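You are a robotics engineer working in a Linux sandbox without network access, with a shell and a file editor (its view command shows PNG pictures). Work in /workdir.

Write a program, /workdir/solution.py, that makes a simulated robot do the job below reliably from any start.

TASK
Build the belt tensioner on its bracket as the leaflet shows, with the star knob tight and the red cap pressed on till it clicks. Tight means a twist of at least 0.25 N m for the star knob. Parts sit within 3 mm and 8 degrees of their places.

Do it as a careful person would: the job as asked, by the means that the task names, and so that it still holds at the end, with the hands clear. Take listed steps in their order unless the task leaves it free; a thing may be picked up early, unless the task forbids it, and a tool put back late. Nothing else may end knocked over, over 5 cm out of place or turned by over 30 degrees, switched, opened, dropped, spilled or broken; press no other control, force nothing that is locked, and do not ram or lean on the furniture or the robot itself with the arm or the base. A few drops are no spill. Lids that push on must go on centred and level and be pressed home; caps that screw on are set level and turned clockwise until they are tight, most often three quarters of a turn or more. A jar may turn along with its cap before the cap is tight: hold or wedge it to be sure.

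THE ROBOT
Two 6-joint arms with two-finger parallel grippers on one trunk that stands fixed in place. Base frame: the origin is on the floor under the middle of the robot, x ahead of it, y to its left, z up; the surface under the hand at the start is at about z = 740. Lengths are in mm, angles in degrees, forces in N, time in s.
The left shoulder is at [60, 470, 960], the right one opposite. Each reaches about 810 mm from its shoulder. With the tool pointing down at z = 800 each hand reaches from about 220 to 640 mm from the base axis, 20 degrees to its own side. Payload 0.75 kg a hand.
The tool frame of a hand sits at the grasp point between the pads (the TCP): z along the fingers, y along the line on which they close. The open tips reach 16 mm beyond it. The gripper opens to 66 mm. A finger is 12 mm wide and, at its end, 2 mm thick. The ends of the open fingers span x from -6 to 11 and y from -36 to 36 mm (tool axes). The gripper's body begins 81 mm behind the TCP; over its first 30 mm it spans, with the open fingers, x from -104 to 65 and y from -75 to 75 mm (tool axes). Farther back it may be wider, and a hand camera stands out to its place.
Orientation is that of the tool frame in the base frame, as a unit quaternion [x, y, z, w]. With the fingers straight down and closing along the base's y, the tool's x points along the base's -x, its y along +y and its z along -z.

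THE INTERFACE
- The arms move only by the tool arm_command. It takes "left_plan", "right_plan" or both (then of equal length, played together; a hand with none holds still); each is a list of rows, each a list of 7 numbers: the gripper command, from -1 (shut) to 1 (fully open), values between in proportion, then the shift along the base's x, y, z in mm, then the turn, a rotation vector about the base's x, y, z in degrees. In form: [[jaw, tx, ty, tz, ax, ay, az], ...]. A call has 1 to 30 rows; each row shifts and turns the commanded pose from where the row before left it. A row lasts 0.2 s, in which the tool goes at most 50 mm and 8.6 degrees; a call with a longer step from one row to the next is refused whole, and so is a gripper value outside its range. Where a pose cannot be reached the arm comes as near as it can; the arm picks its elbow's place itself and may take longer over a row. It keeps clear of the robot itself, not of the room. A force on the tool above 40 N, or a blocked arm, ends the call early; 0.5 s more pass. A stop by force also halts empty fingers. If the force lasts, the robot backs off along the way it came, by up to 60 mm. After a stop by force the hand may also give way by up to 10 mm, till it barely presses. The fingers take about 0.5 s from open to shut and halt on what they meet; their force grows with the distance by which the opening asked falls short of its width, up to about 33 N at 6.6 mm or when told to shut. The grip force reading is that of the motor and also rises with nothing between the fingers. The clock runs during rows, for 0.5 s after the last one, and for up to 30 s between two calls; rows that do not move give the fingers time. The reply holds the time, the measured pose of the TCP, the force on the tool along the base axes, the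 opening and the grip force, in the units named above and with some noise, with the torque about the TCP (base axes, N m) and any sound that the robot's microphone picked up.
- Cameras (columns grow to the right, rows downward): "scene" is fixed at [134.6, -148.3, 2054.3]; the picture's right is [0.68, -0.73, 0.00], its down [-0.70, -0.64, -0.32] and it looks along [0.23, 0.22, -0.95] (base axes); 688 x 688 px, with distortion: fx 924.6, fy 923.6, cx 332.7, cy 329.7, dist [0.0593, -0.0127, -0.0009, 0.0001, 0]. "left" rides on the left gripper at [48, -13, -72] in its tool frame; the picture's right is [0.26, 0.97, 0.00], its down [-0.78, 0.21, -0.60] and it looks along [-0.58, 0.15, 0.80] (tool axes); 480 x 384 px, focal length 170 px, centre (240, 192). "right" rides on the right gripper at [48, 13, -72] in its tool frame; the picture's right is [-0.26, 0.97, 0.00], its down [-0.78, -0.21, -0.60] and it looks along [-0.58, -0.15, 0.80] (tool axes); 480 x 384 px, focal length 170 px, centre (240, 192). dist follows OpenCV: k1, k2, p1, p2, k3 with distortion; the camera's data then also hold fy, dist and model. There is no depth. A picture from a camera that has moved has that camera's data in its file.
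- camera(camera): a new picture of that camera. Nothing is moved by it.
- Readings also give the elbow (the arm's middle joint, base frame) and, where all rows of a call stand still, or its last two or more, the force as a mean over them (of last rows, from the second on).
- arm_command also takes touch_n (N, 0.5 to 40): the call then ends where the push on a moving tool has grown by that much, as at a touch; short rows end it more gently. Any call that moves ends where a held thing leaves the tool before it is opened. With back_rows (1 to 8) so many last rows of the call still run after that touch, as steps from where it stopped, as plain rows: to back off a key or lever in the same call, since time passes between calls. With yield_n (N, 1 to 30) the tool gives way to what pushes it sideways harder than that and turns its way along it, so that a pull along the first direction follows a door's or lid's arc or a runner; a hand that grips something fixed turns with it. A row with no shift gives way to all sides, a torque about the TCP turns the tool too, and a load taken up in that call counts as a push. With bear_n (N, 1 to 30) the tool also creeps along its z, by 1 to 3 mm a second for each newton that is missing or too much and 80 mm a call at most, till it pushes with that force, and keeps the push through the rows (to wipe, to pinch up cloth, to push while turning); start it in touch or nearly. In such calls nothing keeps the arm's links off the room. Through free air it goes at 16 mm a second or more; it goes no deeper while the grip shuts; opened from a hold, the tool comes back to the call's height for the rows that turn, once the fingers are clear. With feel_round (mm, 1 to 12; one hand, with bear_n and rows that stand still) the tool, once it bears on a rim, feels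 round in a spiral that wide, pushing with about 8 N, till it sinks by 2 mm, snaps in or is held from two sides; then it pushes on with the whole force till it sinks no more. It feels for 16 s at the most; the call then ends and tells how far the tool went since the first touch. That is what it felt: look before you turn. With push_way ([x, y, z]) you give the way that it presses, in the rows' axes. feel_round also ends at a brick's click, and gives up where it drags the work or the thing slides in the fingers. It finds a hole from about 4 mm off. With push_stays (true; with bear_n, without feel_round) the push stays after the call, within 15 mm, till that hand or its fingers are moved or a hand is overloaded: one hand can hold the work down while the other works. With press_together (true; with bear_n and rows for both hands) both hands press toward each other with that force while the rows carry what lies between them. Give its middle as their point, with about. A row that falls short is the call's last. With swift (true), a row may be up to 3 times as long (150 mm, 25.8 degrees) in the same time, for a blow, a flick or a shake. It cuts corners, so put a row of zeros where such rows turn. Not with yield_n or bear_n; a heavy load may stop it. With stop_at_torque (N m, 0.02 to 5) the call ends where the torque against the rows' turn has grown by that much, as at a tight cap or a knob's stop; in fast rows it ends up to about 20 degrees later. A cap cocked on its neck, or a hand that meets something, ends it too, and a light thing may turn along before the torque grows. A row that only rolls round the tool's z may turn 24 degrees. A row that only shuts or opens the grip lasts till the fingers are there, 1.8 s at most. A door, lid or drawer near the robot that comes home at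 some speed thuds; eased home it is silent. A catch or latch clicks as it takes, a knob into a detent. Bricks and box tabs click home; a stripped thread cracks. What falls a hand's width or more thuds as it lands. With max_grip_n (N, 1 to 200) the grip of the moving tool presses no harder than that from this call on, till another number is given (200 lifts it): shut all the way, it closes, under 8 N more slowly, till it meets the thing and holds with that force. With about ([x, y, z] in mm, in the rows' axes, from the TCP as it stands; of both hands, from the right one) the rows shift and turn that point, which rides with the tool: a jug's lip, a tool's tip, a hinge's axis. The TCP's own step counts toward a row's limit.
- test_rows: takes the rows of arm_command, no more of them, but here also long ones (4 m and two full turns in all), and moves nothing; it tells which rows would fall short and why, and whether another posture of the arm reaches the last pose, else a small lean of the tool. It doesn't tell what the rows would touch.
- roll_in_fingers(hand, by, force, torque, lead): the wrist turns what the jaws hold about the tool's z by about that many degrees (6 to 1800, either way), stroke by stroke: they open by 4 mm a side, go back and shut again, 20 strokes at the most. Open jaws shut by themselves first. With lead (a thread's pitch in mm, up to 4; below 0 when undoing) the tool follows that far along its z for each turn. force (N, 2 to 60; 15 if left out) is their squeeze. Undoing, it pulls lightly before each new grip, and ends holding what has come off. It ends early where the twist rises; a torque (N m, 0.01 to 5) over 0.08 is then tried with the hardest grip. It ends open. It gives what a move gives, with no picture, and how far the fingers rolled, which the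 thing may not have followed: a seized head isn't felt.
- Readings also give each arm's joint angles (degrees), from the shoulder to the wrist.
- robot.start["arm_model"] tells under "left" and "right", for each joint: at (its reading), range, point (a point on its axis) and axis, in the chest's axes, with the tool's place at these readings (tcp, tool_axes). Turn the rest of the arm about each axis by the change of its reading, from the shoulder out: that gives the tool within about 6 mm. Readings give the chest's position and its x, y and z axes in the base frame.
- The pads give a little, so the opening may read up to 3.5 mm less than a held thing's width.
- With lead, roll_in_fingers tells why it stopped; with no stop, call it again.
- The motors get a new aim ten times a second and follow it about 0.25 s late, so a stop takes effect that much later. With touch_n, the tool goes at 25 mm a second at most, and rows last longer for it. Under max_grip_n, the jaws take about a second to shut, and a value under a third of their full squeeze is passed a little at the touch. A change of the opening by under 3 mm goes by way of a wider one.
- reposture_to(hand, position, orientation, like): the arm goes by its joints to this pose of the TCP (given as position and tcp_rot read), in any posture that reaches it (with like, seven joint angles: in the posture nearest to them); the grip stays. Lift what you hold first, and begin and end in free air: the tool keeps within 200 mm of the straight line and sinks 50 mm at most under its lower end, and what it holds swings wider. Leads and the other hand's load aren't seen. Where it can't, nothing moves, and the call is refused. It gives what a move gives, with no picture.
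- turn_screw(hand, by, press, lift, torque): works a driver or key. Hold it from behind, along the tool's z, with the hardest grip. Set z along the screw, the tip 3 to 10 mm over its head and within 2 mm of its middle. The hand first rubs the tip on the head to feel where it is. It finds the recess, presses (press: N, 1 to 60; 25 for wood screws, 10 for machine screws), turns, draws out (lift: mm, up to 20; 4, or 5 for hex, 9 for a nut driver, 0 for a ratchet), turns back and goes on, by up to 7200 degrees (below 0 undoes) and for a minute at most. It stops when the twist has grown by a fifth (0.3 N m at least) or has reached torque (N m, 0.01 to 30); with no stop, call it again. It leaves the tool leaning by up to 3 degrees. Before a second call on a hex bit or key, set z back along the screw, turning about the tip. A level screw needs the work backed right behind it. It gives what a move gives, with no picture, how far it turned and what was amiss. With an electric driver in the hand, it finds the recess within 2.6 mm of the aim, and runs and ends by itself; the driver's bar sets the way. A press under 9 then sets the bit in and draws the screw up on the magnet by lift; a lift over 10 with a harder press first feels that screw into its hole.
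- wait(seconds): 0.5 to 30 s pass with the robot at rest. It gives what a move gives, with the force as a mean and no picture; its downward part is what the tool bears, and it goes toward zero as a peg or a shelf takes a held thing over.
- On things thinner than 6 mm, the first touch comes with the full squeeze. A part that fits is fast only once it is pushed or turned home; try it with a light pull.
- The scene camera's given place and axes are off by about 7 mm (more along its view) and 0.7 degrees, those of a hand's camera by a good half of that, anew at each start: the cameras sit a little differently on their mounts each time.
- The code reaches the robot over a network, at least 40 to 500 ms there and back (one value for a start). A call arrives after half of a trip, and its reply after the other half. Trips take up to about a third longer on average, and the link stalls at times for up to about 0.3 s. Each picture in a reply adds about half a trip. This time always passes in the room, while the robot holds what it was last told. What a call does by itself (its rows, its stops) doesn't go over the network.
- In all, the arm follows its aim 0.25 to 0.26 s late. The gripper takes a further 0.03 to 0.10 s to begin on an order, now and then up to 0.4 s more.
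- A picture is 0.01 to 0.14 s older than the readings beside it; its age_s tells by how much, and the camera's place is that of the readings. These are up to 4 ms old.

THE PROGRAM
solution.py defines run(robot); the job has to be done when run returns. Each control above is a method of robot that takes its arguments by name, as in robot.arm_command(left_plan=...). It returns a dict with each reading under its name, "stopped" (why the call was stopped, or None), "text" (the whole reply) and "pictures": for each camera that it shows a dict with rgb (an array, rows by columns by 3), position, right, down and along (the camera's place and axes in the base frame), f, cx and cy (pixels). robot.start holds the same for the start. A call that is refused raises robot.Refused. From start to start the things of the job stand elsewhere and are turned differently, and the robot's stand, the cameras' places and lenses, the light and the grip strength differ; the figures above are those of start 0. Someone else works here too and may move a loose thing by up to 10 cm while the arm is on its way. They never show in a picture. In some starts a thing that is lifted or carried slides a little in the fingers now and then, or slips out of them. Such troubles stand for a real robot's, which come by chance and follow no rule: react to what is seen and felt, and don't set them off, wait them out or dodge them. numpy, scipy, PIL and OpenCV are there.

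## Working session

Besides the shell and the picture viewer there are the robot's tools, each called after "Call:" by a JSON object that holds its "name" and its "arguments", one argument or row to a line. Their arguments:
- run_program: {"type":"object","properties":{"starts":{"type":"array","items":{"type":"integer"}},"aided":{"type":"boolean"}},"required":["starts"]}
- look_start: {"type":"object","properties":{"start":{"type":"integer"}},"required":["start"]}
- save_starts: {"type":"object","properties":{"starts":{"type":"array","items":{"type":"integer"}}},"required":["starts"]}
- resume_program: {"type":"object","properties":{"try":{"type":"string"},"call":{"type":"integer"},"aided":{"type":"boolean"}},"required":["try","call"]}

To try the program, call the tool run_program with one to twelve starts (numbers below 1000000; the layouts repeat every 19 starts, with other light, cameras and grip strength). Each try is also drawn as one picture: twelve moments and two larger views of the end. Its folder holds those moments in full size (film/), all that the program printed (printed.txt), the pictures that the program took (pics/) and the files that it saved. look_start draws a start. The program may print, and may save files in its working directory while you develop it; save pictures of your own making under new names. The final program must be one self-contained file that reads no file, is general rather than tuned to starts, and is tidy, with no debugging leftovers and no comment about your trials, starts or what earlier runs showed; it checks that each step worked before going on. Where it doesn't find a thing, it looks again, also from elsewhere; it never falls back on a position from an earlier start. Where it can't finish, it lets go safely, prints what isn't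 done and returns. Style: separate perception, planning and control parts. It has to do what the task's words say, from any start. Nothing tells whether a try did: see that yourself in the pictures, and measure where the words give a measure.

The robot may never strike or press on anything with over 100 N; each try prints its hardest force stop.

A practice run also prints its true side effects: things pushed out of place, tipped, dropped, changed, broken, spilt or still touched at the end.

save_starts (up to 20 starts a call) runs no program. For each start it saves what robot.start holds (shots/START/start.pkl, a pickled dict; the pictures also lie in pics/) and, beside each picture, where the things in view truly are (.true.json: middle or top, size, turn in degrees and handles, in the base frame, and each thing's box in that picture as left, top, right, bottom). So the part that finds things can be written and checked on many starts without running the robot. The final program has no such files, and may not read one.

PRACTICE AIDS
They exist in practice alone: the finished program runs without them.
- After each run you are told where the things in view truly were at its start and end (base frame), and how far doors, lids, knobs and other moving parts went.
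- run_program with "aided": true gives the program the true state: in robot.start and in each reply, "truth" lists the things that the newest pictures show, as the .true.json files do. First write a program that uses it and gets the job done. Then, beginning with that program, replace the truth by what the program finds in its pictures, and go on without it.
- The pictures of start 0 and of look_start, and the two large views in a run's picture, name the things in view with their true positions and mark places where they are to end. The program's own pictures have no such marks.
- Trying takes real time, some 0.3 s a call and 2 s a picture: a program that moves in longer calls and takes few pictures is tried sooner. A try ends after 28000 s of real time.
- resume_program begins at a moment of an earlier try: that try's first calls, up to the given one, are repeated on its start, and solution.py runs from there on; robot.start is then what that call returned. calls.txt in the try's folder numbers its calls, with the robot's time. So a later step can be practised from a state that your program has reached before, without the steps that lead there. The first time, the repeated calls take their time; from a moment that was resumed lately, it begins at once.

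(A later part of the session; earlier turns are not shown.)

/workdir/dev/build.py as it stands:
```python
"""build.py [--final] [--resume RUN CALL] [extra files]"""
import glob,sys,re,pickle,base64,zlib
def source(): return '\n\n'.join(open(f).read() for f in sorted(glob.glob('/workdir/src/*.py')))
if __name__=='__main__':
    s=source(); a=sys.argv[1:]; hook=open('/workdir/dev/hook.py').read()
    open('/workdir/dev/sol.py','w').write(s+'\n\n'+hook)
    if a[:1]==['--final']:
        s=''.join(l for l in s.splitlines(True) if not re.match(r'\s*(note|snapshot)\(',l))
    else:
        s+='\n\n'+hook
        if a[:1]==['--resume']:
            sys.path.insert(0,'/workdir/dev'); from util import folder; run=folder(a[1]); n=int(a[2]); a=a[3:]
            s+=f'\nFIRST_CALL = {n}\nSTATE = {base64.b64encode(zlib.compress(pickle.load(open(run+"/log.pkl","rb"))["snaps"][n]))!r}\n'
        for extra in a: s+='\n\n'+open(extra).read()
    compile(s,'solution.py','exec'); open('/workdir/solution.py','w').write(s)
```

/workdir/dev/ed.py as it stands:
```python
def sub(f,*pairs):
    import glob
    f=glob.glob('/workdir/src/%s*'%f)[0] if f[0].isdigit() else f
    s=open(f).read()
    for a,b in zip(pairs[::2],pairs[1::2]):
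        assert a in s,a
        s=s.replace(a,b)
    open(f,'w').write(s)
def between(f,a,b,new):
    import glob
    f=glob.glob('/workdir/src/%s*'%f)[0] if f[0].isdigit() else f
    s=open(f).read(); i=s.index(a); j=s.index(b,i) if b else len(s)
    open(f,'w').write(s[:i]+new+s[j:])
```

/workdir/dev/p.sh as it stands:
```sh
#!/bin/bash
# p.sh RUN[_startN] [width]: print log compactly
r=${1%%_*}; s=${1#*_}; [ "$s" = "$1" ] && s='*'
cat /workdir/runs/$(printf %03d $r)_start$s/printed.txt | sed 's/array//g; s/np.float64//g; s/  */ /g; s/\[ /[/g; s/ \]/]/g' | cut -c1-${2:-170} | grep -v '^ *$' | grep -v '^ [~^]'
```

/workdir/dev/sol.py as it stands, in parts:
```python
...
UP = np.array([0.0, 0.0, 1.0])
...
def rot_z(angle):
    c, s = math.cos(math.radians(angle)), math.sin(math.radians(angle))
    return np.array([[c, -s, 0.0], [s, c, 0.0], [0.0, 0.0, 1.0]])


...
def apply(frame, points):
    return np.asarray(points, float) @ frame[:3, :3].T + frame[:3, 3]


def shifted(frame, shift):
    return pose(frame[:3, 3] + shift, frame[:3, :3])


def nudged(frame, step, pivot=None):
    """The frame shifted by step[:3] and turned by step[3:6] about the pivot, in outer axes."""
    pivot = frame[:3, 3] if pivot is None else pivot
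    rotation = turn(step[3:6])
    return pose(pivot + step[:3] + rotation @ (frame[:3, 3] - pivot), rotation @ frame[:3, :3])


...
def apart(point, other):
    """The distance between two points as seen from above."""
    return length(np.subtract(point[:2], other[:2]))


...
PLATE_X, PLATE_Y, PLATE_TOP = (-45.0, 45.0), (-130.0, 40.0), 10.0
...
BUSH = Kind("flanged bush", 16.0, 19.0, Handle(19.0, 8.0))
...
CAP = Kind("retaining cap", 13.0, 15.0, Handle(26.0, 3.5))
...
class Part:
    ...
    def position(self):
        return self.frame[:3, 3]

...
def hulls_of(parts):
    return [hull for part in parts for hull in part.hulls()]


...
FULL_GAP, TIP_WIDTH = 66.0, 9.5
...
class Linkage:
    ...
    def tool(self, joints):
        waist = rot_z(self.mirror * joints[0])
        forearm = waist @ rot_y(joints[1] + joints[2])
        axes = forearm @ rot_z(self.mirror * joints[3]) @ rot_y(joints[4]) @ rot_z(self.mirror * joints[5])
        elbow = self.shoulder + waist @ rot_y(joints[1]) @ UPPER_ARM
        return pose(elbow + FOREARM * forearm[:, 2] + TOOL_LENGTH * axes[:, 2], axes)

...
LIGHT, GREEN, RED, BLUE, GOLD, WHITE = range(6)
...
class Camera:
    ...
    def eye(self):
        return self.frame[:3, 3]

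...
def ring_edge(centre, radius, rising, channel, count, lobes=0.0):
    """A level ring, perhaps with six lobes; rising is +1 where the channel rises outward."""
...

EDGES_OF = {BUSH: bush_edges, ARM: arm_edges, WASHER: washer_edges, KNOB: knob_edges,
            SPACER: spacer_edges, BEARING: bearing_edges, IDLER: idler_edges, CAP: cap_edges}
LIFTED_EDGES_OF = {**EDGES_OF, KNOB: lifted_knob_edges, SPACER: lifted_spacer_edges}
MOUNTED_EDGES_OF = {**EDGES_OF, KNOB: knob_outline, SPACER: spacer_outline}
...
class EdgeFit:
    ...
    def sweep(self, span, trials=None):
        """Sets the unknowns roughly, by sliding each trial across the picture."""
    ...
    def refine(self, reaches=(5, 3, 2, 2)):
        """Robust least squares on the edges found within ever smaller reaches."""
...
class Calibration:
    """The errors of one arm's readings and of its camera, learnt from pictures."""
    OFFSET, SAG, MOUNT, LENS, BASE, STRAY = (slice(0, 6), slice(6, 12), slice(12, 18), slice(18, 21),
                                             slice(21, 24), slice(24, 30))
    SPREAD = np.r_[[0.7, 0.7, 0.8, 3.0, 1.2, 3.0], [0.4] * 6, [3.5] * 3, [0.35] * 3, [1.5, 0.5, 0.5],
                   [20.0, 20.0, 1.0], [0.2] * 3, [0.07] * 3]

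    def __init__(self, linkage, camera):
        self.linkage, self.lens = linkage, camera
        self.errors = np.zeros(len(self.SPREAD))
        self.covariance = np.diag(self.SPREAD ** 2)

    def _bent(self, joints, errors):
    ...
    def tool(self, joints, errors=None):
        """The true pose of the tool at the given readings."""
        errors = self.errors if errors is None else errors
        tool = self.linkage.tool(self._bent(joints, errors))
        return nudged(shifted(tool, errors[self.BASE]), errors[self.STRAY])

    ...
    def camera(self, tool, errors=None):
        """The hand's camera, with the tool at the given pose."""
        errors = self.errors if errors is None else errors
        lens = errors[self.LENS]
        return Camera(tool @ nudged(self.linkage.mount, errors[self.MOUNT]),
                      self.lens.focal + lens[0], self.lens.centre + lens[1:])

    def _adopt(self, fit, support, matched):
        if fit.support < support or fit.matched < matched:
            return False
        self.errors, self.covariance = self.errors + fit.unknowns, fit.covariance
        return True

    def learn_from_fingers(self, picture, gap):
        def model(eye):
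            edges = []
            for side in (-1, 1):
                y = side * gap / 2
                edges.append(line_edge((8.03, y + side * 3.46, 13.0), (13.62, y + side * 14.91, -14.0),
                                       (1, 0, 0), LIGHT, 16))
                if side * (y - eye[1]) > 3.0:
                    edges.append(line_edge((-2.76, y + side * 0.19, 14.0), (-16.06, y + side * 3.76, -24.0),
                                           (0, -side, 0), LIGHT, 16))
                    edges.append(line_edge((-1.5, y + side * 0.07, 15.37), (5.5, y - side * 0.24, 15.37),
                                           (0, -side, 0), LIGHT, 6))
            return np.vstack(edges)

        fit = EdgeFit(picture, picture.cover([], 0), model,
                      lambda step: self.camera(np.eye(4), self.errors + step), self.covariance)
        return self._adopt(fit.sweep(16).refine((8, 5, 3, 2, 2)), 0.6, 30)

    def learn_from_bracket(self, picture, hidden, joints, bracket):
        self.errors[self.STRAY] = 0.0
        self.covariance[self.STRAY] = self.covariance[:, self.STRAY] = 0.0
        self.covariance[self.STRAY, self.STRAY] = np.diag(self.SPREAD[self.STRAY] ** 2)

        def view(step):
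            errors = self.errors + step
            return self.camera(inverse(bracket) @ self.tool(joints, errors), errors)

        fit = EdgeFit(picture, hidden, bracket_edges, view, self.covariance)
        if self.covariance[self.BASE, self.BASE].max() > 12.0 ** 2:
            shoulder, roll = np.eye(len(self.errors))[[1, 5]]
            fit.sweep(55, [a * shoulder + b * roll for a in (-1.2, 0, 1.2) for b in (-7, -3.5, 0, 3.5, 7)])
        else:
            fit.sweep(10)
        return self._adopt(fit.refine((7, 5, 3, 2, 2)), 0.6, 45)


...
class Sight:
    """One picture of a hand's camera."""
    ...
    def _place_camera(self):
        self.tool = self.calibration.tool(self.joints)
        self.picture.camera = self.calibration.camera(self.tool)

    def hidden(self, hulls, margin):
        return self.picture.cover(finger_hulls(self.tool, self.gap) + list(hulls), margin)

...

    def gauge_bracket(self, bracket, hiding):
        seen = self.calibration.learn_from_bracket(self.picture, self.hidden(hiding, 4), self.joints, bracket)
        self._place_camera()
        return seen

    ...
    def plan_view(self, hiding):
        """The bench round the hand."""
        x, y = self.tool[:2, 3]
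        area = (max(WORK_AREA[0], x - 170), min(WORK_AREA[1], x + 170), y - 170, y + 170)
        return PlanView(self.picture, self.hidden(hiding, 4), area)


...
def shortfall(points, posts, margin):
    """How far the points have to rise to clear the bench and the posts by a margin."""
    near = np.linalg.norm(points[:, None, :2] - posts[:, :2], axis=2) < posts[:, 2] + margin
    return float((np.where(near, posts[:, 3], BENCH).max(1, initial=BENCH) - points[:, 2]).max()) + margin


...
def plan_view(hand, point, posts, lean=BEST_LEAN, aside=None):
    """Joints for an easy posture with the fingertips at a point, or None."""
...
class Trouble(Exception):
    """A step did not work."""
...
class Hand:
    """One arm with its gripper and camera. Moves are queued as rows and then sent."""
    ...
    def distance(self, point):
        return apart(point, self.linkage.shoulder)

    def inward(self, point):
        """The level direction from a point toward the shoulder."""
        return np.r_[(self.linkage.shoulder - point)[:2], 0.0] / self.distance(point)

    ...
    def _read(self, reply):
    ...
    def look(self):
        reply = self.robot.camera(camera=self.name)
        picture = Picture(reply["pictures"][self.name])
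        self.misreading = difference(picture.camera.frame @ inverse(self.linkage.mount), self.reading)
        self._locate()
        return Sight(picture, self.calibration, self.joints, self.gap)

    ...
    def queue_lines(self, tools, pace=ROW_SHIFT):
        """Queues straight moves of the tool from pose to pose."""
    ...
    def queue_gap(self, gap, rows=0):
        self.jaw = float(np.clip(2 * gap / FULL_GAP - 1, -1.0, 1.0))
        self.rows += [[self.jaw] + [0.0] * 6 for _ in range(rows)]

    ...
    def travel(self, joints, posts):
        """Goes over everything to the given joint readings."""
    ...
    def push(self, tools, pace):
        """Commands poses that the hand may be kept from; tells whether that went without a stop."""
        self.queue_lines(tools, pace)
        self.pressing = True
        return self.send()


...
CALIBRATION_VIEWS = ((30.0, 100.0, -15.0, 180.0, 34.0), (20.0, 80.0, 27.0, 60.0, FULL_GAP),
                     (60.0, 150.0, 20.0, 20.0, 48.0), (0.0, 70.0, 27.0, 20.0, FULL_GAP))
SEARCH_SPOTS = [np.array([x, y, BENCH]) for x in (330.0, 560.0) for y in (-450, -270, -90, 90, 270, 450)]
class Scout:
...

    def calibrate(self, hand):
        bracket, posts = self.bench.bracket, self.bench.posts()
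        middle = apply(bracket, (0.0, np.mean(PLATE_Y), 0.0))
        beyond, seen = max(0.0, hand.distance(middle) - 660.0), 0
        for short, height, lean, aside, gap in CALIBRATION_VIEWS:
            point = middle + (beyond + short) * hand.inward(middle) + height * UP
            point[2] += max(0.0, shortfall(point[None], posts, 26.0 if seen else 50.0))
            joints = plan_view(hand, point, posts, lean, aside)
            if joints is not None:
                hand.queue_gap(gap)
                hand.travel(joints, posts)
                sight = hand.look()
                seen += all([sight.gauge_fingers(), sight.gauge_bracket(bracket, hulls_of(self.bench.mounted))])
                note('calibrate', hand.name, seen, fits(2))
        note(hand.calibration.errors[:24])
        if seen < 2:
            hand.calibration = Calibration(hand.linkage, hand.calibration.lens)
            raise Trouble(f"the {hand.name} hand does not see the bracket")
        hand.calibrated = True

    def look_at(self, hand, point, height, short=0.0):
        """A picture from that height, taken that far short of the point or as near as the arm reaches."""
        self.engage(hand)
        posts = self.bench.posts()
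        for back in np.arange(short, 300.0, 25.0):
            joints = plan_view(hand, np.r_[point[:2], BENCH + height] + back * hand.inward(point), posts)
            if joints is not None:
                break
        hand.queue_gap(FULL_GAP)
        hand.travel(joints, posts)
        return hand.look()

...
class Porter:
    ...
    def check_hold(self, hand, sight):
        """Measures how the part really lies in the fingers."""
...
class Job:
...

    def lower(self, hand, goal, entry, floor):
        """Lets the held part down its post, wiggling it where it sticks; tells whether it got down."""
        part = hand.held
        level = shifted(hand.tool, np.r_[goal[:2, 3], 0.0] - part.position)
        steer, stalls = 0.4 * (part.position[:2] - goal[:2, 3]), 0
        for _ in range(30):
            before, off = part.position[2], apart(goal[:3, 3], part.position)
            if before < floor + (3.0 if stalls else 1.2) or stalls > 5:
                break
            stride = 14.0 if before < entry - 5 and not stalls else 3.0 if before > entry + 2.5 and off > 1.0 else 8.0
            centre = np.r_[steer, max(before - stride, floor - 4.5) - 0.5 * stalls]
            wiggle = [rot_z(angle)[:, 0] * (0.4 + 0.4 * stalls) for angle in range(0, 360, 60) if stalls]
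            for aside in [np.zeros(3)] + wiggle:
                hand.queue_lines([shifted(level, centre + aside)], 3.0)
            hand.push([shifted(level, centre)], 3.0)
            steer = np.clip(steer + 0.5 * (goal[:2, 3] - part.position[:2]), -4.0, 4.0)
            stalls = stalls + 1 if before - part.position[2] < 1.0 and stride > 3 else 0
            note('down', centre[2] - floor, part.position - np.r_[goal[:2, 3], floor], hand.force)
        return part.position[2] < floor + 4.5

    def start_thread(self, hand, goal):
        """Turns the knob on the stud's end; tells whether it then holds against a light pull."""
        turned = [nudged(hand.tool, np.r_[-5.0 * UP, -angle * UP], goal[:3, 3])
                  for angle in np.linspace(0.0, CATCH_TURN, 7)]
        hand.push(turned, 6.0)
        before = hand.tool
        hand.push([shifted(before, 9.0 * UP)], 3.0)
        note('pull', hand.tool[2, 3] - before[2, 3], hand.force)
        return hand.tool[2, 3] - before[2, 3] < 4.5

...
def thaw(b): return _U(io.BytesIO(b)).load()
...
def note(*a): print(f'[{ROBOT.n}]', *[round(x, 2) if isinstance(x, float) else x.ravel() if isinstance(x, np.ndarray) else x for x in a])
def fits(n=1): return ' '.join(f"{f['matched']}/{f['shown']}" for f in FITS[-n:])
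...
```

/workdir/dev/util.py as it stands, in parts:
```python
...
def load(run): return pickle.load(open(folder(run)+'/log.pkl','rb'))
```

```bash
cd /workdir && dev/p.sh 28_2 200 | grep -v "bracket\|at grip\|calibrate\|aligned\|plan\|\] arm " | sed 's/ \[(\[.*//' | awk '/ hold /{h=$0; next} / off /{print h} {print}' | cut -c1-110
```

```text
[3] overview [573.75 88.75] [('bush', ([558., 203.])), ('cap', ([486., 64.])), ('knob', ([515., 499.])), ('spa
== call 3 real 8s: flanged bush
[11] [0.08 0.26 -0.35 0.99 -1.22 -0.31 0. -0.11 -0.07 0. -0.25 0. -1.93 2. 0.66 0.25 0.12 0.51 -0.14 -0. -0.26
[14] locate flanged bush 7/81 [558.04 202.61 740.] None
[16] searched [558.04 202.61 749.5] [('cap', ([486., 64.])), ('knob', ([515., 499.])), ('spacer', ([675., -380
[18] overview [573.75 88.75] [('cap', ([486., 64.])), ('knob', ([515., 499.])), ('spacer', ([675., -380.])), (
[20] locate flanged bush 81/81 [620.14 159.96 740.] [-1.29 0.93 0.69 -0.03 0.01 -0.]
[22] locate flanged bush 84/86 [618.84 160.88 740.69] [0.19 0.08 0.73 -0.05 0.04 -0.]
[25] closed 18.6 32.6 [0.97 0.38 0.3 -0.02 -0.1 -0.08]
[31] hold 53/58 18.6 [-0.55 0.05 -0.56 0.22 1.63 -0.]
[31] off [0.29 1.09 42.29 -0.01 -0.35 -0.23]
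[32] down 39.29 [0.26 1.26 38.82] [-10.3, 5.9, 1.0]
[33] down 35.82 [-0.17 -0.43 36.33] [-8.7, 4.9, -0.1]
[34] down 28.33 [2.08 -1.2 30.82] [3.2, -2.4, 0.5]
[35] down 22.82 [-0.53 0.22 22.8] [1.2, -1.1, 2.3]
[36] down 8.8 [-0.12 0.27 9.78] [-0.5, 0.5, 2.6]
[37] down -4.22 [0.14 0.22 0.86] [-9.7, 5.7, 8.1]
[40] seated 133/137 45/54 [0.23 -0.38 -0.42 -1.22 -1.16 0.]
== call 40 real 92s: tensioner arm
[42] locate tensioner arm 172/178 [286.24 195.33 740.] [-3.45 -1.2 0.52 0.18 0.05 0.62]
[44] locate tensioner arm 170/178 [282.79 194.13 740.52] [0.2 -0.03 0.12 0.28 0.09 0.01]
[50] closed 33.1 32.4 [1.27 1.92 -0.3 0.2 -0.04 0.55]
[55] put down [468.81 194.84 740.48]
[58] locate tensioner arm 180/180 [468.81 194.84 740.] [0.86 0.02 0.55 0.04 0.24 -0.22]
[60] locate tensioner arm 160/160 [469.67 194.87 740.55] [0.28 -0.12 0.17 0.01 0.02 -0.03]
[65] closed 33.5 32.3 [0.06 0.18 0.49 -0.01 0.17 0.09]
[71] hold 129/133 33.5 [0.21 0.11 -0.39 -0.08 0.25 0.35]
[71] off [1.18 -0.5 34.89 -0.03 -0.26 -0.1]
[72] down 31.89 [2.01 -1.4 31.75] [2.0, -1.3, 0.2]
[73] down 28.75 [0.26 -0.03 27.05] [7.4, -3.2, -2.3]
[74] down 19.05 [-1.27 0.12 14.64] [-4.9, 3.4, 1.0]
[75] down 0.64 [4.45 -3.74 11.29] [-10.8, 6.6, 8.3]
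[76] down -2.71 [3.5 -3.63 11.2] [12.9, -7.3, 1.1]
[77] down 2.7 [-0.64 -0.07 4.81] [16.5, -9.0, -4.7]
[78] down -4.5 [-0.35 0.24 1.05] [-5.9, 2.8, 5.2]
[81] seated 142/142 110/117 [-0.29 0.3 5.13 5.33 -0.2 -0.69]
== call 81 real 254s: clamp washer
[84] locate clamp washer 72/72 [376.51 37.89 740.] [-2.25 -1.67 0.09 -0. -0. -0.]
[86] locate clamp washer 72/72 [374.26 36.22 740.09] [0.14 -0.03 0.25 -0.01 0. -0.]
[90] closed 32.7 32.3 [2.17 -0.81 -0.39 -0.41 -0.54 -0.26]
[96] hold 58/58 32.7 [-0.72 -0.25 0.46 0.15 0.73 0.]
[96] off [-0.2 -1.26 21.07 -0.08 0.37 -0.13]
[97] down 18.07 [0.78 -2.52 20.64] [-3.1, 1.7, 1.9]
[98] down 17.64 [1.47 -1.33 20.35] [7.3, -6.8, -2.6]
[99] down 17.35 [0.66 0.03 17.71] [10.8, -9.6, -4.1]
[100] down 9.71 [0.51 0.41 10.13] [0.5, -2.0, 2.2]
[101] down 2.13 [-0.21 0.72 3.21] [3.4, -2.8, 2.2]
[102] down -4.5 [0.78 0.21 2.26] [-6.8, 6.2, 9.0]
[105] seated 163/163 48/48 [0. 0.28 0.93 -1.01 -0.61 -0.]
== call 105 real 312s: star knob
[108] locate star knob 90/90 [515.09 498.86 740.] [-2.45 5.57 0.85 -0.02 -0. -1.31]
[110] locate star knob 90/90 [512.64 504.43 740.85] [-0.38 0.13 0.72 -0.05 -0. 0.01]
[114] closed 35.4 31.7 [-0.19 -0.96 -1.24 0.33 -0.08 -0.3]
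[121] hold 62/66 35.4 [-0.38 0.06 0.93 0.56 1.6 0.15]
[121] off [1.45 -1.16 15.24 -0.1 -0.15 0.28]
[122] down 6.44 [-0.03 -0.08 5.05] [2.1, 0.0, 2.1]
[123] down -2.95 [0.32 0.35 0.62] [-3.1, 3.8, 10.5]
[125] pull 0.09 [20.3, -13.7, -11.1]
== call 126 real 354s: tighten
[126] stroke left -30 10
[130] turned 90.0 0.12 35.3 [-6.3, 1.7, -1.4] [-0.3 -0.81 -0.05 -0.24 0.11 0.46]
[132] turned 180.0 0.13 35.0 [-9.8, 4.5, 0.1] [-0.37 -0.09 -0.54 -0.14 -0.33 0.07]
[134] turned 270.0 0.13 35.5 [-8.9, 3.8, 1.0] [-0.19 -1.69 0.4 -0.18 -0.29 0.82]
[136] turned 360.0 0.1 35.3 [-9.2, 4.6, -1.0] [-0.39 -0.4 0.39 -0.12 -0.1 0.6]
[138] turned 450.0 0.15 35.3 [-13.0, 8.6, 2.7] [0.08 -0.23 0.19 0.06 -0.07 0.]
[140] turned 540.0 0.14 35.8 [-9.9, 3.8, 1.7] [0.01 -1.68 0.73 -0.37 -0.11 0.35]
[142] turned 630.0 0.12 35.6 [-8.2, 4.2, -0.5] [-0.19 -1.39 -0.47 -0.2 -0.07 0.42]
[144] turned 720.0 0.18 35.5 [-12.2, 7.0, 2.3] [-0.02 -0.93 0.43 -0.03 0.04 0.14]
[146] turned 810.0 0.14 35.4 [-12.2, 6.4, 1.8] [0.1 -0.01 -0.67 -0.02 -0.01 -0.01]
[148] turned 900.0 0.07 35.5 [-10.4, 4.9, 1.0] [-0.11 -1.12 0.05 -0.01 -0.16 0.03]
[150] turned 990.0 0.14 35.4 [-9.5, 5.0, 0.2] [0.28 -2.23 0.68 -0.11 -0.04 0.16]
[152] turned 1080.0 0.2 35.4 [-10.5, 5.3, 0.3] [-0.17 -0.48 0.07 -0.16 -0.18 0.03]
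[154] turned 1170.0 0.15 35.8 [-14.0, 7.4, 2.8] [-0.26 -0.17 0.09 -0.25 -0.02 0.32]
[156] turned 1260.0 0.15 35.8 [-6.5, 2.6, -0.2] [0.01 -2.29 0.83 -0.08 -0.49 0.38]
[158] turned 1350.0 0.12 35.5 [-12.3, 4.6, 1.2] [-0.04 -1.06 -0.21 0.25 -0.03 -0.52]
[160] turned 1380.0 0.11 35.8 [6.9, -7.7, -2.9] [0.47 -0.61 0.02 0.02 0.16 0.37]
[161] turned 1410.0 0.23 35.8 [-8.9, 4.1, 1.2] [0.2 -0.93 0.2 -0.09 -0.06 0.35]
[162] turned 1440.0 0.4 35.4 [-9.5, 3.9, 1.4] [0.23 -1.26 0.34 -0.33 0.28 1.42]
[164] turned 1470.0 0.57 35.2 [7.3, -8.5, -2.0] [0.34 -0.63 -0.3 -0.69 0.41 2.2]
[165] turned 1500.0 0.45 35.7 [-10.3, 5.5, 1.8] [0.59 -0.95 -0.1 -0.55 0.72 1.8]
[166] tight True
[168] seated 65/65 34/37 [0.03 0.03 0.08 -0.12 0.12 14.16]
== call 168 real 492s: axle spacer
[177] [0.11 0.03 -0.38 -0.05 -0.1 0.41 0. 0.14 -0.07 0. -0.15 0. 2.4 2.43 -5.38 -0.02 0.26 0.35 -0.33 -0.03 -0
[179] locate axle spacer 64/64 [674.72 -380.39 740.] [4.93 -1.76 -0.05 0.05 -0. 0.]
[182] locate axle spacer 64/64 [679.66 -382.15 739.95] [-0.38 -0.13 -0.12 0.05 -0.06 0.]
[185] closed 17.9 31.8 [2.58 -1.62 1.53 -0.05 -0.36 0.02]
[192] hold 42/43 17.8 [-1.58 -0.39 -0.69 -0.16 1.33 -0.]
[192] off [2.85 -0.72 56.64 0.32 -0.58 0.14]
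[193] down 53.64 [2.5 -0.87 55.74] [1.7, 0.9, 1.7]
[194] down 52.74 [1.19 0.26 54.84] [7.8, 7.5, -1.1]
[195] down 51.84 [0.15 -0.53 53.69] [1.6, 1.6, -2.1]
[196] down 45.69 [0.27 0.09 45.71] [1.9, 1.4, 3.0]
[197] down 37.71 [-0.43 0.76 39.38] [3.7, 2.3, 2.3]
[198] down 25.38 [-0.36 0.58 24.94] [1.0, 1.9, 2.5]
[199] down 10.94 [-0.35 0.6 10.11] [3.1, 3.2, 3.2]
[200] down -3.89 [0.08 0.43 -0.89] [-0.2, -0.4, 4.3]
[203] seated 149/149 23/23 [-0.13 0.21 1.43 0.1 0.09 0.]
== call 203 real 558s: sealed bearing
[206] locate sealed bearing 124/124 [589.38 -293.75 740.] [2.83 -2.41 0.03 0.01 0. -0.]
[208] locate sealed bearing 124/124 [592.21 -296.16 740.03] [0.43 -0.33 0.17 0.01 -0. -0.]
[210] closed 30.8 31.9 [2.31 -0.07 0.55 0.22 -0.28 -0.6]
[218] hold 110/110 30.8 [-0.67 0.01 -0.48 -0.09 1.68 0.]
[218] off [0.33 -0.68 46.36 -0.17 0.3 0.14]
[219] down 38.36 [0.87 0.92 40.21] [-5.2, -3.8, 1.1]
[220] down 32.21 [0.75 1.41 35.66] [-2.0, -2.2, 3.0]
[221] down 27.66 [0.79 1.31 33.01] [5.5, 4.5, -0.4]
[222] down 19.01 [0.88 1.3 29.77] [-0.6, -1.1, 7.9]
[223] down 15.77 [1.14 1.17 28.41] [1.4, 0.1, 11.0]
[224] down 14.41 [0.9 1.15 28.19] [-5.6, -3.5, 4.0]
[225] down 19.69 [0.39 1.27 28.72] [-2.3, -1.5, 0.0]
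[226] down 19.72 [0.27 1.09 28.62] [-4.5, -2.9, 1.0]
[227] down 19.12 [0.18 1.1 28.43] [-5.5, -3.8, 2.0]
[228] down 18.43 [-0.27 0.43 27.28] [0.1, 1.2, 1.9]
[229] down 13.28 [-0.11 0.48 21.63] [-6.2, -4.4, 4.1]
[230] down 7.63 [-0.29 0.55 16.01] [-3.6, -1.6, 3.4]
[231] down 2.01 [-0.02 0.34 10.28] [-1.5, -2.1, 2.8]
[232] down -3.72 [-0.12 0.45 4.27] [-1.2, -0.9, 2.6]
[233] down -4.5 [-0.12 0.45 4.07] [-0.6, -0.8, 2.4]
[234] down -4.43 [-0.34 0.44 1.62] [5.0, 4.3, -0.7]
[235] down -4.5 [-0.34 0.44 1.62] [-0.4, 0.3, -0.3]
[238] seated 140/140 70/70 [-0.71 0.06 0.05 0.26 0.1 -0.]
== call 238 real 710s: flanged idler
[240] locate flanged idler 109/112 [590.74 -222.55 740.] [0.62 -1.57 0.14 -0.01 0. -0.]
[242] locate flanged idler 108/112 [591.36 -224.12 740.14] [0.37 -0.19 0.04 0.03 0.01 0.]
[247] closed 54.5 32.2 [0.01 1.27 4.28 -0.07 -0.44 0.04]
[253] hold 91/97 54.5 [-1.12 -0.28 -0.23 -0.33 0.86 0.01]
[253] off [2.44 0.01 47.42 0.45 -0.31 -0.09]
[254] down 44.42 [0.18 -1.76 37.77] [13.5, 11.0, -2.8]
[255] down 29.77 [1.93 0.07 30.33] [1.7, 0.9, 1.3]
[256] down 16.33 [0.76 0.21 16.21] [2.1, 0.6, 2.6]
[257] down 2.21 [-0.22 0.84 0.88] [-0.9, -0.4, 0.8]
[260] seated 122/122 97/112 [-0.67 0.41 -0.57 -0.23 -0.24 0.]
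== call 260 real 780s: sealed bearing
[263] locate sealed bearing 124/124 [711.88 245. 740.] [-2.76 1.88 -0.06 0. 0. 0.]
[266] locate sealed bearing 124/124 [709.12 246.88 739.94] [0.18 0.13 0.04 -0. -0. -0.]
[270] closed 31.2 31.9 [-1.15 -2.88 0.44 0. -0.38 -0.25]
[276] hold 96/112 31.2 [0.27 0.03 0.18 0.08 -0.34 0.]
[276] off [-0.16 -0.52 28.44 -0.05 -0.3 -0.28]
[277] down 11.44 [1.26 0.62 12.83] [1.6, -2.4, 2.2]
[278] down 9.83 [1.15 1.28 9.36] [-0.7, 0.8, 2.3]
[279] down 1.36 [1.1 -0.46 6.43] [-5.1, 4.7, 8.0]
[280] down -1.57 [1.45 -0.59 5.79] [-2.6, 3.3, 8.5]
[281] down -2.71 [1.14 -0.52 2.07] [8.3, -7.4, 0.7]
[282] down -4.5 [1.11 -0.46 1.88] [6.9, -7.1, 0.2]
[285] seated 132/136 81/81 [-0.2 -0.43 -1.64 -0.11 0.41 -0.]
== call 285 real 893s: retaining cap
[287] locate retaining cap 56/56 [486.48 63.97 740.] [-1.82 -0.12 0.04 0. -0.01 -0.]
[289] locate retaining cap 56/56 [484.66 63.85 740.04] [-0.15 0.07 -0.08 -0.02 -0. 0.]
[291] closed 25.1 32.1 [0.48 -1.2 -0.68 -0.01 -0.21 -0.44]
[297] hold 32/39 25.1 [-1.3 0.36 -2.7 0.52 2.59 -0.]
[297] off [1.46 -3.25 16.74 -2.65 -4.15 -0.46]
[298] down 12.24 [0.84 -1.31 11.53] [10.4, -10.8, -2.6]
[299] down 8.53 [0.88 -1.25 10.68] [6.7, -6.9, -0.5]
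[300] down 7.68 [-0.88 0.19 7.59] [10.4, -10.9, -3.2]
[301] down -0.41 [0.13 0.03 0.24] [0.4, -0.5, 2.2]
[302] press 6.0 [0.49 -0.18 -2.69] [-0.2, -0.2, 5.2]
[303] press 9.0 [0.69 -0.28 -3.19] [-6.6, 5.4, 7.7]
[304] press 12.0 [1.07 -0.68 -3.29] [-6.2, 4.5, 10.7]
 ! 305 arm_command {'heard': 'snap'}
[305] press 15.0 [1.17 -0.48 -4.3] [-12.3, 10.6, 14.4]
[308] seated 123/123 56/56 [-0.1 -0.06 -0.8 -0.09 0.19 0.]
== call 309 real 962s: end
```

```bash
cd /workdir && python3 dev/show.py 28_2 289 297 r28_0 315 317 z=5 half=45 n=4 && cp view/a.png view/b.png && python3 dev/show.py 28_2 14 16 z=1 half=0 && python3 -c "
import cv2,numpy as np
a=cv2.imread('view/a.png');b=cv2.imread('view/b.png');a=cv2.copyMakeBorder(a,0,0,0,b.shape[1]-a.shape[1],0);cv2.imwrite('view/a.png',np.vstack([b,a]))"; cat dev/dims.py | head -50
```

```text
import sys,time; sys.path.insert(0,'/workdir/dev')
import sol
from sol import *
from util import *
np.set_printoptions(linewidth=200,suppress=True,precision=2)
def draw(fit,z=4,half=50,centre=None):
    tr=fit._trace(fit.unknowns,fit.hidden); rgb=fit.picture.rgb.astype(np.uint8)
    im=cv2.resize(rgb[:,:,::-1],None,fx=z,fy=z,interpolation=cv2.INTER_CUBIC)
    cs,_=cv2.findContours(cv2.resize(fit.hidden.astype(np.uint8),None,fx=z,fy=z,interpolation=cv2.INTER_NEAREST),cv2.RETR_LIST,cv2.CHAIN_APPROX_NONE); cv2.drawContours(im,cs,-1,(0,160,160),1)
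    if len(tr.points):
        off,ok=tr.search(2)
        for p,o,k in zip(tr.pixels,off,ok): cv2.circle(im,tuple(int(v) for v in np.round((p+.5)*z-.5)),1,(255,0,255) if k and abs(o)<.8 else (0,0,255) if k else (0,0,0),-1)
    c=np.round((tr.pixels.mean(0) if len(tr.points) else np.array([240,192]) )if centre is None else centre).astype(int); c=np.clip(c,half,fit.picture.size-half)
    im=im[(c[1]-half)*z:(c[1]+half)*z,(c[0]-half)*z:(c[0]+half)*z].copy()
    cv2.putText(im,f'{fit.matched}/{fit.shown}',(3,14),0,.5,(0,0,255)); return im
def fingers(tool,gap):
    return [apply(tool,S[i:i+2].reshape(-1,3)) for s in(-1,1) for S in [finger_sections(gap,s)] for i in range(len(S)-1)]
def fit_dims(kind,V,keys,group_sigma,view_sigma):
    # V: list of (group,pic,hid,frame)
    from scipy.optimize import least_squares
    G=sorted({v[0] for v in V}); base={g:[v[3] for v in V if v[0]==g][-1] for g in G}
    x=np.zeros(len(keys)+6*len(G)+7*len(V)); d0=np.array([sol.D[k] for k in keys])
    sig=np.r_[[3]*len(keys),list(group_sigma)*len(G),(list(view_sigma)+[.05])*len(V)]
    keep=sol.beside_post
    def cam(x,i):
        g,pic,hid,_=V[i]; o=len(keys); j=G.index(g)
        F=nudged(nudged(base[g],x[o+6*j:o+6*j+6]),x[o+6*len(G)+7*i:][:6]); return replace(pic.camera,frame=inverse(F)@pic.camera.frame)
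    def setd(x): sol.D.update(zip(keys,d0+x[:len(keys)]))
    for reach in (7,5,3,2,2):
        M=[]; setd(x)
        for i,v in enumerate(V):
            c=cam(x,i); sol.beside_post=keep; E=EDGES_OF[kind](c.eye); tr=Trace(v[1],c,E,v[2]); off,ok=tr.search(reach)
            sol.beside_post=lambda e,*a:e; A=EDGES_OF[kind](c.eye)[:,:3]; idx=np.array([abs(A-p).sum(1).argmin() for p in tr.points[ok]])
            M.append((c.eye,idx,(tr.pixels+off[:,None]*tr.normals)[ok],tr.normals[ok]))
        def res(x,i):
            eye,idx,t,n=M[i]; return ((cam(x,i).project(EDGES_OF[kind](eye)[idx,:3])-t)*n).sum(1)+x[len(keys)+6*len(G)+7*i+6]
        R=[];J=[]
        for i,v in enumerate(V):
            setd(x); r=res(x,i); Ji=np.zeros((len(r),len(x))); o=len(keys)
            for k in list(range(o))+[o+6*G.index(v[0])+a for a in range(6)]+[o+6*len(G)+7*i+a for a in range(7)]:
                y=x.copy(); y[k]+=1e-5; setd(y); Ji[:,k]=(res(y,i)-r)/1e-5
            R.append(r);J.append(Ji)
        r0=np.concatenate(R);J=np.vstack(J);r=r0
        for it in range(6):
            w=1/(1+(r/(.2*reach))**2)/.25; C=np.linalg.inv(J.T@(J*w[:,None])+np.diag(1/sig**2)); d=-C@(J.T@(w*r0)+x/sig**2); r=r0+J@d
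        x=x+d
    setd(x); sol.beside_post=keep
    print(kind.name,' '.join(f'{k}={sol.D[k]:.2f}({np.sqrt(C[i,i]):.2f})' for i,k in enumerate(keys)),'med',np.median(abs(r)).round(3))
    print('  groups',[nudged(base[g],x[len(keys)+6*j:][:6])[:3,3] for j,g in enumerate(G)][:6])
    return [V[i][1].camera.frame@inverse(cam(x,i).frame) for i in range(len(V))]
```

View /workdir/view/a.png

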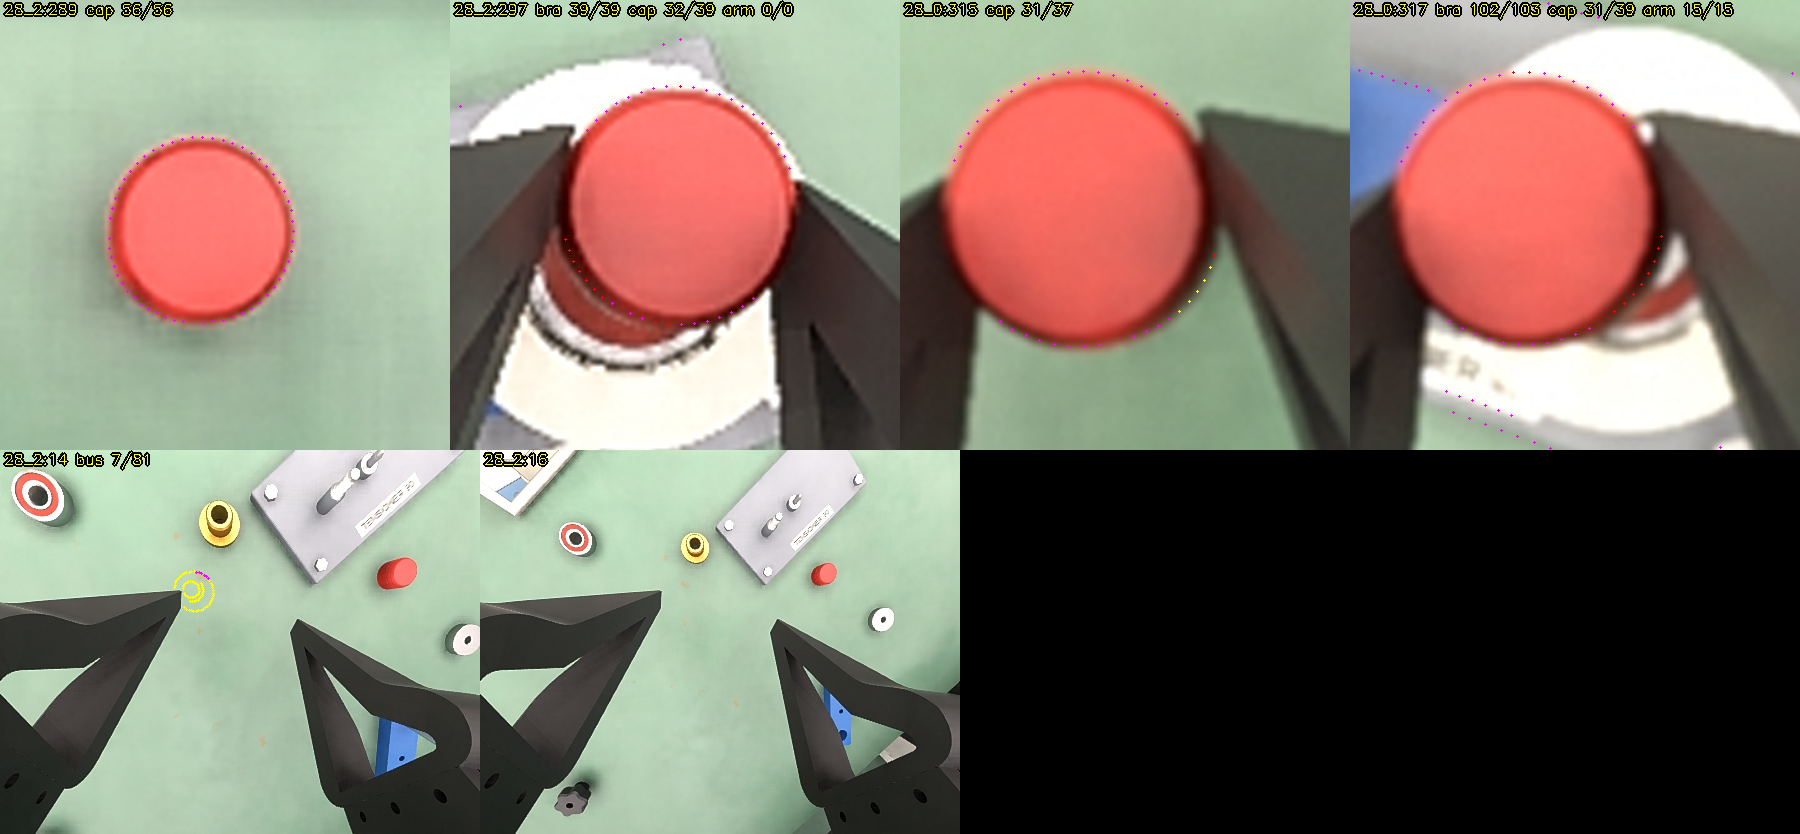

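```bash
cd /workdir && cat > /tmp/e.py <<'EOF'
import sys; sys.path.insert(0,'/workdir/dev')
from ed import *
sub('45','''EDGES_OF = {BUSH''','''def lifted_cap_edges(eye):
    return ring_edge(14.5 * UP, 12.4, -1, RED, 56)


EDGES_OF = {BUSH''','SPACER: lifted_spacer_edges}','SPACER: lifted_spacer_edges, CAP: lifted_cap_edges}')
sub('50','[3.5] * 3, [0.35] * 3','[3.0, 3.0, 7.0], [0.35] * 3',
'''        lens = errors[self.LENS]
        return Camera(tool @ nudged(self.linkage.mount, errors[self.MOUNT]),''','''        lens = errors[self.LENS]
        return Camera(tool @ self.linkage.mount @ nudged(np.eye(4), errors[self.MOUNT]),''',
'''            fit.sweep(55, [a * shoulder + b * roll for a in (-1.2, 0, 1.2) for b in (-7, -3.5, 0, 3.5, 7)])
        else:
            fit.sweep(10)
        return self._adopt(fit.refine((7, 5, 3, 2, 2)), 0.6, 45)''','''            fit.sweep(55, [a * shoulder + b * roll for a in (-1.2, 0, 1.2) for b in range(-9, 10, 3)])
        else:
            fit.sweep(span)
        return self._adopt(fit.refine((7, 5, 4, 3, 2, 2)), 0.8, 30)''','def learn_from_bracket(self, picture, hidden, joints, bracket):','def learn_from_bracket(self, picture, hidden, joints, bracket, span):',
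'.refine((8, 5, 3, 2, 2)), 0.6, 30)','.refine((10, 8, 5, 3, 2, 2)), 0.8, 30)')
sub('55','''    def gauge_bracket(self, bracket, hiding):
        seen = self.calibration.learn_from_bracket(self.picture, self.hidden(hiding, 4), self.joints, bracket)''','''    def gauge_bracket(self, bracket, hiding, span=6):
        self._place_camera()
        seen = self.calibration.learn_from_bracket(self.picture, self.hidden(hiding, 4), self.joints, bracket, span)''')
between('80','    def calibrate(','    def look_at','''    def calibrate(self, hand):
        bracket, posts, sights = self.bench.bracket, self.bench.posts(), []
        middle = apply(bracket, (0.0, np.mean(PLATE_Y), 0.0))
        beyond = max(0.0, hand.distance(middle) - 660.0)
        for short, height, lean, aside, gap in CALIBRATION_VIEWS:
            point = middle + (beyond + short) * hand.inward(middle) + height * UP
            point[2] += max(0.0, shortfall(point[None], posts, 60.0) - 28.0)
            joints = plan_view(hand, point, posts, lean, aside)
            if joints is not None:
                hand.queue_gap(gap)
                hand.travel(joints, posts)
                sights.append(hand.look())
        hand.calibrated = gauge_all(sights, bracket, hulls_of(self.bench.mounted))
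        note('calibrate', hand.name, fits(10), hand.calibration.errors[:24])
        if not hand.calibrated:
            hand.calibration = Calibration(hand.linkage, hand.calibration.lens)
            raise Trouble(f"the {hand.name} hand does not see the bracket")

''')
open('/workdir/src/55_sight.py','a').write('''

def gauge_all(sights, bracket, hiding):
    """Calibrates a hand from several pictures, the highest first; tells whether enough of them fit."""
    sights, counts = sorted(sights, key=lambda sight: -sight.tool[2, 3] * sight.gap), []
    for gauge in (Sight.gauge_fingers, lambda sight: sight.gauge_bracket(bracket, hiding, 20)):
        left = sights
        for _ in range(2):
            left = [sight for sight in left if not gauge(sight)]
        counts.append(len(sights) - len(left))
    return min(counts) >= 2
''')
sub('80','(60.0, 150.0, 20.0, 20.0, 48.0), (0.0, 70.0, 27.0, 20.0, FULL_GAP)','(60.0, 150.0, 20.0, 20.0, FULL_GAP), (0.0, 70.0, 27.0, 20.0, 52.0)')
between('90','    def lower(','    def start_thread','''    def lower(self, hand, goal, entry, floor):
        """Lets the held part down its post, wiggling it where it sticks; tells whether it got down."""
        part = hand.held
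        level = shifted(hand.tool, np.r_[goal[:2, 3], 0.0] - part.position)
        steer, stalls, height = 0.4 * (part.position[:2] - goal[:2, 3]), 0, part.position[2]
        for count in range(30):
            before, off = part.position[2], apart(goal[:3, 3], part.position)
            if before < floor + 1.2 + min(3.0, 1.5 * stalls) or stalls > 5:
                break
            aiming = count < 4 and before > entry + 2.5 and off > 1.0 and not stalls
            stride = 3.0 if aiming else 14.0 if before < entry - 5 and not stalls else 8.0
            centre = np.r_[steer, max(before - stride, floor - 4.5) - 0.5 * stalls]
            wiggle = [rot_z(angle)[:, 0] * (0.4 + 0.4 * stalls) for angle in range(0, 360, 60) if stalls]
            for aside in wiggle:
                hand.queue_lines([shifted(level, centre + aside)], 3.0)
            hand.push([shifted(level, centre)], 3.0)
            steer = np.clip(steer + 0.5 * (goal[:2, 3] - part.position[:2]), -4.0, 4.0)
            stalls = stalls + 1 if height - part.position[2] < 1.0 and not aiming else 0
            height = min(height, part.position[2])
            note('down', centre[2] - floor, part.position - np.r_[goal[:2, 3], floor], hand.force)
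        return part.position[2] < floor + 5.0

''')
EOF
python3 /tmp/e.py; python3 dev/build.py
cat > dev/replay.py <<'EOF'
"""helpers to rebuild Sights from a run's log"""
import sys; sys.path.insert(0,'/workdir/dev')
import sol
from sol import *
from util import *
class Fake:
    def __init__(s,start): s.start=start
    def camera(s,camera): return s.reply
def sights(L,calls,hand=None):
    r=Fake(L['log'][0][3]); by={l[0]:l for l in L['log']}; out=[]
    for n in calls:
        name=by[n][2]['camera']; hand=hand or Hand(r,name); hand.robot=r
        hand._read([l for l in L['log'] if l[0]<n and 'left_position' in l[3]][-1][3]); r.reply=by[n][3]; out.append(hand.look())
    return hand,out
def sight(L,n):
    hand,(s,)=sights(L,[n]); l=[l for l in L['log'] if l[0]>=n][:2][-1]
    hand.calibration.errors=l[4][hand.name]['errors'].copy(); s._place_camera(); return s
def job_at(L,n):
    return thaw(L['snaps'][max(k for k in L['snaps'] if k<=n)])
EOF
cat > /tmp/t.py <<'EOF'
import sys; sys.path.insert(0,'/workdir/dev')
from replay import *
for run,sets,caps in (('28_0',([5,7,9,11],[242,244,246,249]),(315,317,319)),('28_2',([5,7,9,11],[171,173,175,177]),(293,295,297))):
    L=load(run)
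    for calls in sets:
        job=job_at(L,calls[0]); hand,S=sights(L,calls); n=len(FITS)
        print(gauge_all(S,job.bench.bracket,hulls_of(job.bench.mounted)),fits(len(FITS)-n),hand.calibration.errors[:24])
    job=job_at(L,caps[-1]); hand=[h for h in job.hands if h.held][0]
    for n in caps: job.porter.check_hold(hand,sight(L,n))
EOF
python3 /tmp/t.py | sed 's/  */ /g'
```

```text
True 76/76 76/76 74/76 75/76 240/240 211/211 219/219 189/192 [ -0.6 -0.28 0.54 3.1 -0.38 -0.19 0. -0.05 0.12 0. -0.24 0. 1.55 0.33 -3.98 -0.14 0.4 -0.28 -0.94 -0.18 -0.27 -14.51 0.45 0.06]
True 76/76 76/76 76/76 73/76 58/76 134/150 115/115 45/45 132/132 [ 0.02 0.04 0.04 1.49 1.76 -2.6 0. -0.12 -0.06 0. -0.19 0. 3.16 -0.09 13.42 0.03 -0.13 0.43 -0.24 -0.33 0.17 -10.25 -7.71 -0.19]
[0] hold 8/41 25.1 NoneTraceback (most recent call last):
  File "/tmp/t.py", line 9, in <module>
    for n in caps: job.porter.check_hold(hand,sight(L,n))
                   ~~~~~~~~~~~~~~~~~~~~~^^^^^^^^^^^^^^^^^
  File "/workdir/dev/sol.py", line 1487, in check_hold
    raise Trouble(f"the {part.kind.name} does not lie right in the fingers")
sol.Trouble: the retaining cap does not lie right in the fingers
```

```bash
cd /workdir && cat > /tmp/t.py <<'EOF'
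import sys; sys.path.insert(0,'/workdir/dev')
from replay import *
for run,sets,caps in (('28_0',([5,7,9,11],[242,244,246,249]),(315,317,319)),('28_2',([5,7,9,11],[171,173,175,177]),(293,295,297))):
    L=load(run); H={}
    for calls in sets:
        job=job_at(L,calls[0]); hand,S=sights(L,calls); n=len(FITS); H[hand.name]=hand
        print(gauge_all(S,job.bench.bracket,hulls_of(job.bench.mounted)),fits(len(FITS)-n))
    job=job_at(L,caps[-1]); hand=[h for h in job.hands if h.held][0]
    for n in caps: job.porter.check_hold(hand,sights(L,[n],H[hand.name])[1][0])
EOF
python3 /tmp/t.py | sed 's/  */ /g'
```

```text
True 76/76 76/76 74/76 75/76 240/240 211/211 219/219 189/192
True 76/76 76/76 76/76 73/76 58/76 134/150 115/115 45/45 132/132
[0] hold 34/38 25.1 [ 0.14 0.21 -0.57 -0.13 2.05 -0. ]
[0] hold 38/40 25.1 [ 0.29 -0.39 -1.43 0.08 -0.36 0. ]
[0] hold 35/39 25.1 [ 0.67 -0.1 -1.62 0.28 -1.57 0. ]
True 76/76 76/76 76/76 76/76 220/220 235/235 274/274 215/218
True 76/76 76/76 76/76 54/54 157/157 196/196 127/127 55/55
[0] hold 36/37 25.1 [-0.33 -0.36 -0.03 0.23 1.43 -0. ]
[0] hold 26/37 25.1 [-0.18 -0.2 -0.55 0.04 0.76 -0. ]
[0] hold 36/39 25.1 [-0.2 0.05 -1.57 -0.19 -1.6 0. ]
```

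```bash
cd /workdir && sed -i 's/ring_edge(14.5 \* UP, 12.4/ring_edge(14.5 * UP, 12.3/' src/45_edges.py && python3 dev/build.py && df -h /workdir | tail -1 && du -sh runs/028_start0 && free -g | head -2
```

```text
/dev/vda        252G  2.1G   80G   3% /
64M	runs/028_start0
               total        used        free      shared  buff/cache   available
Mem:               3           0           3           0           0           3
```

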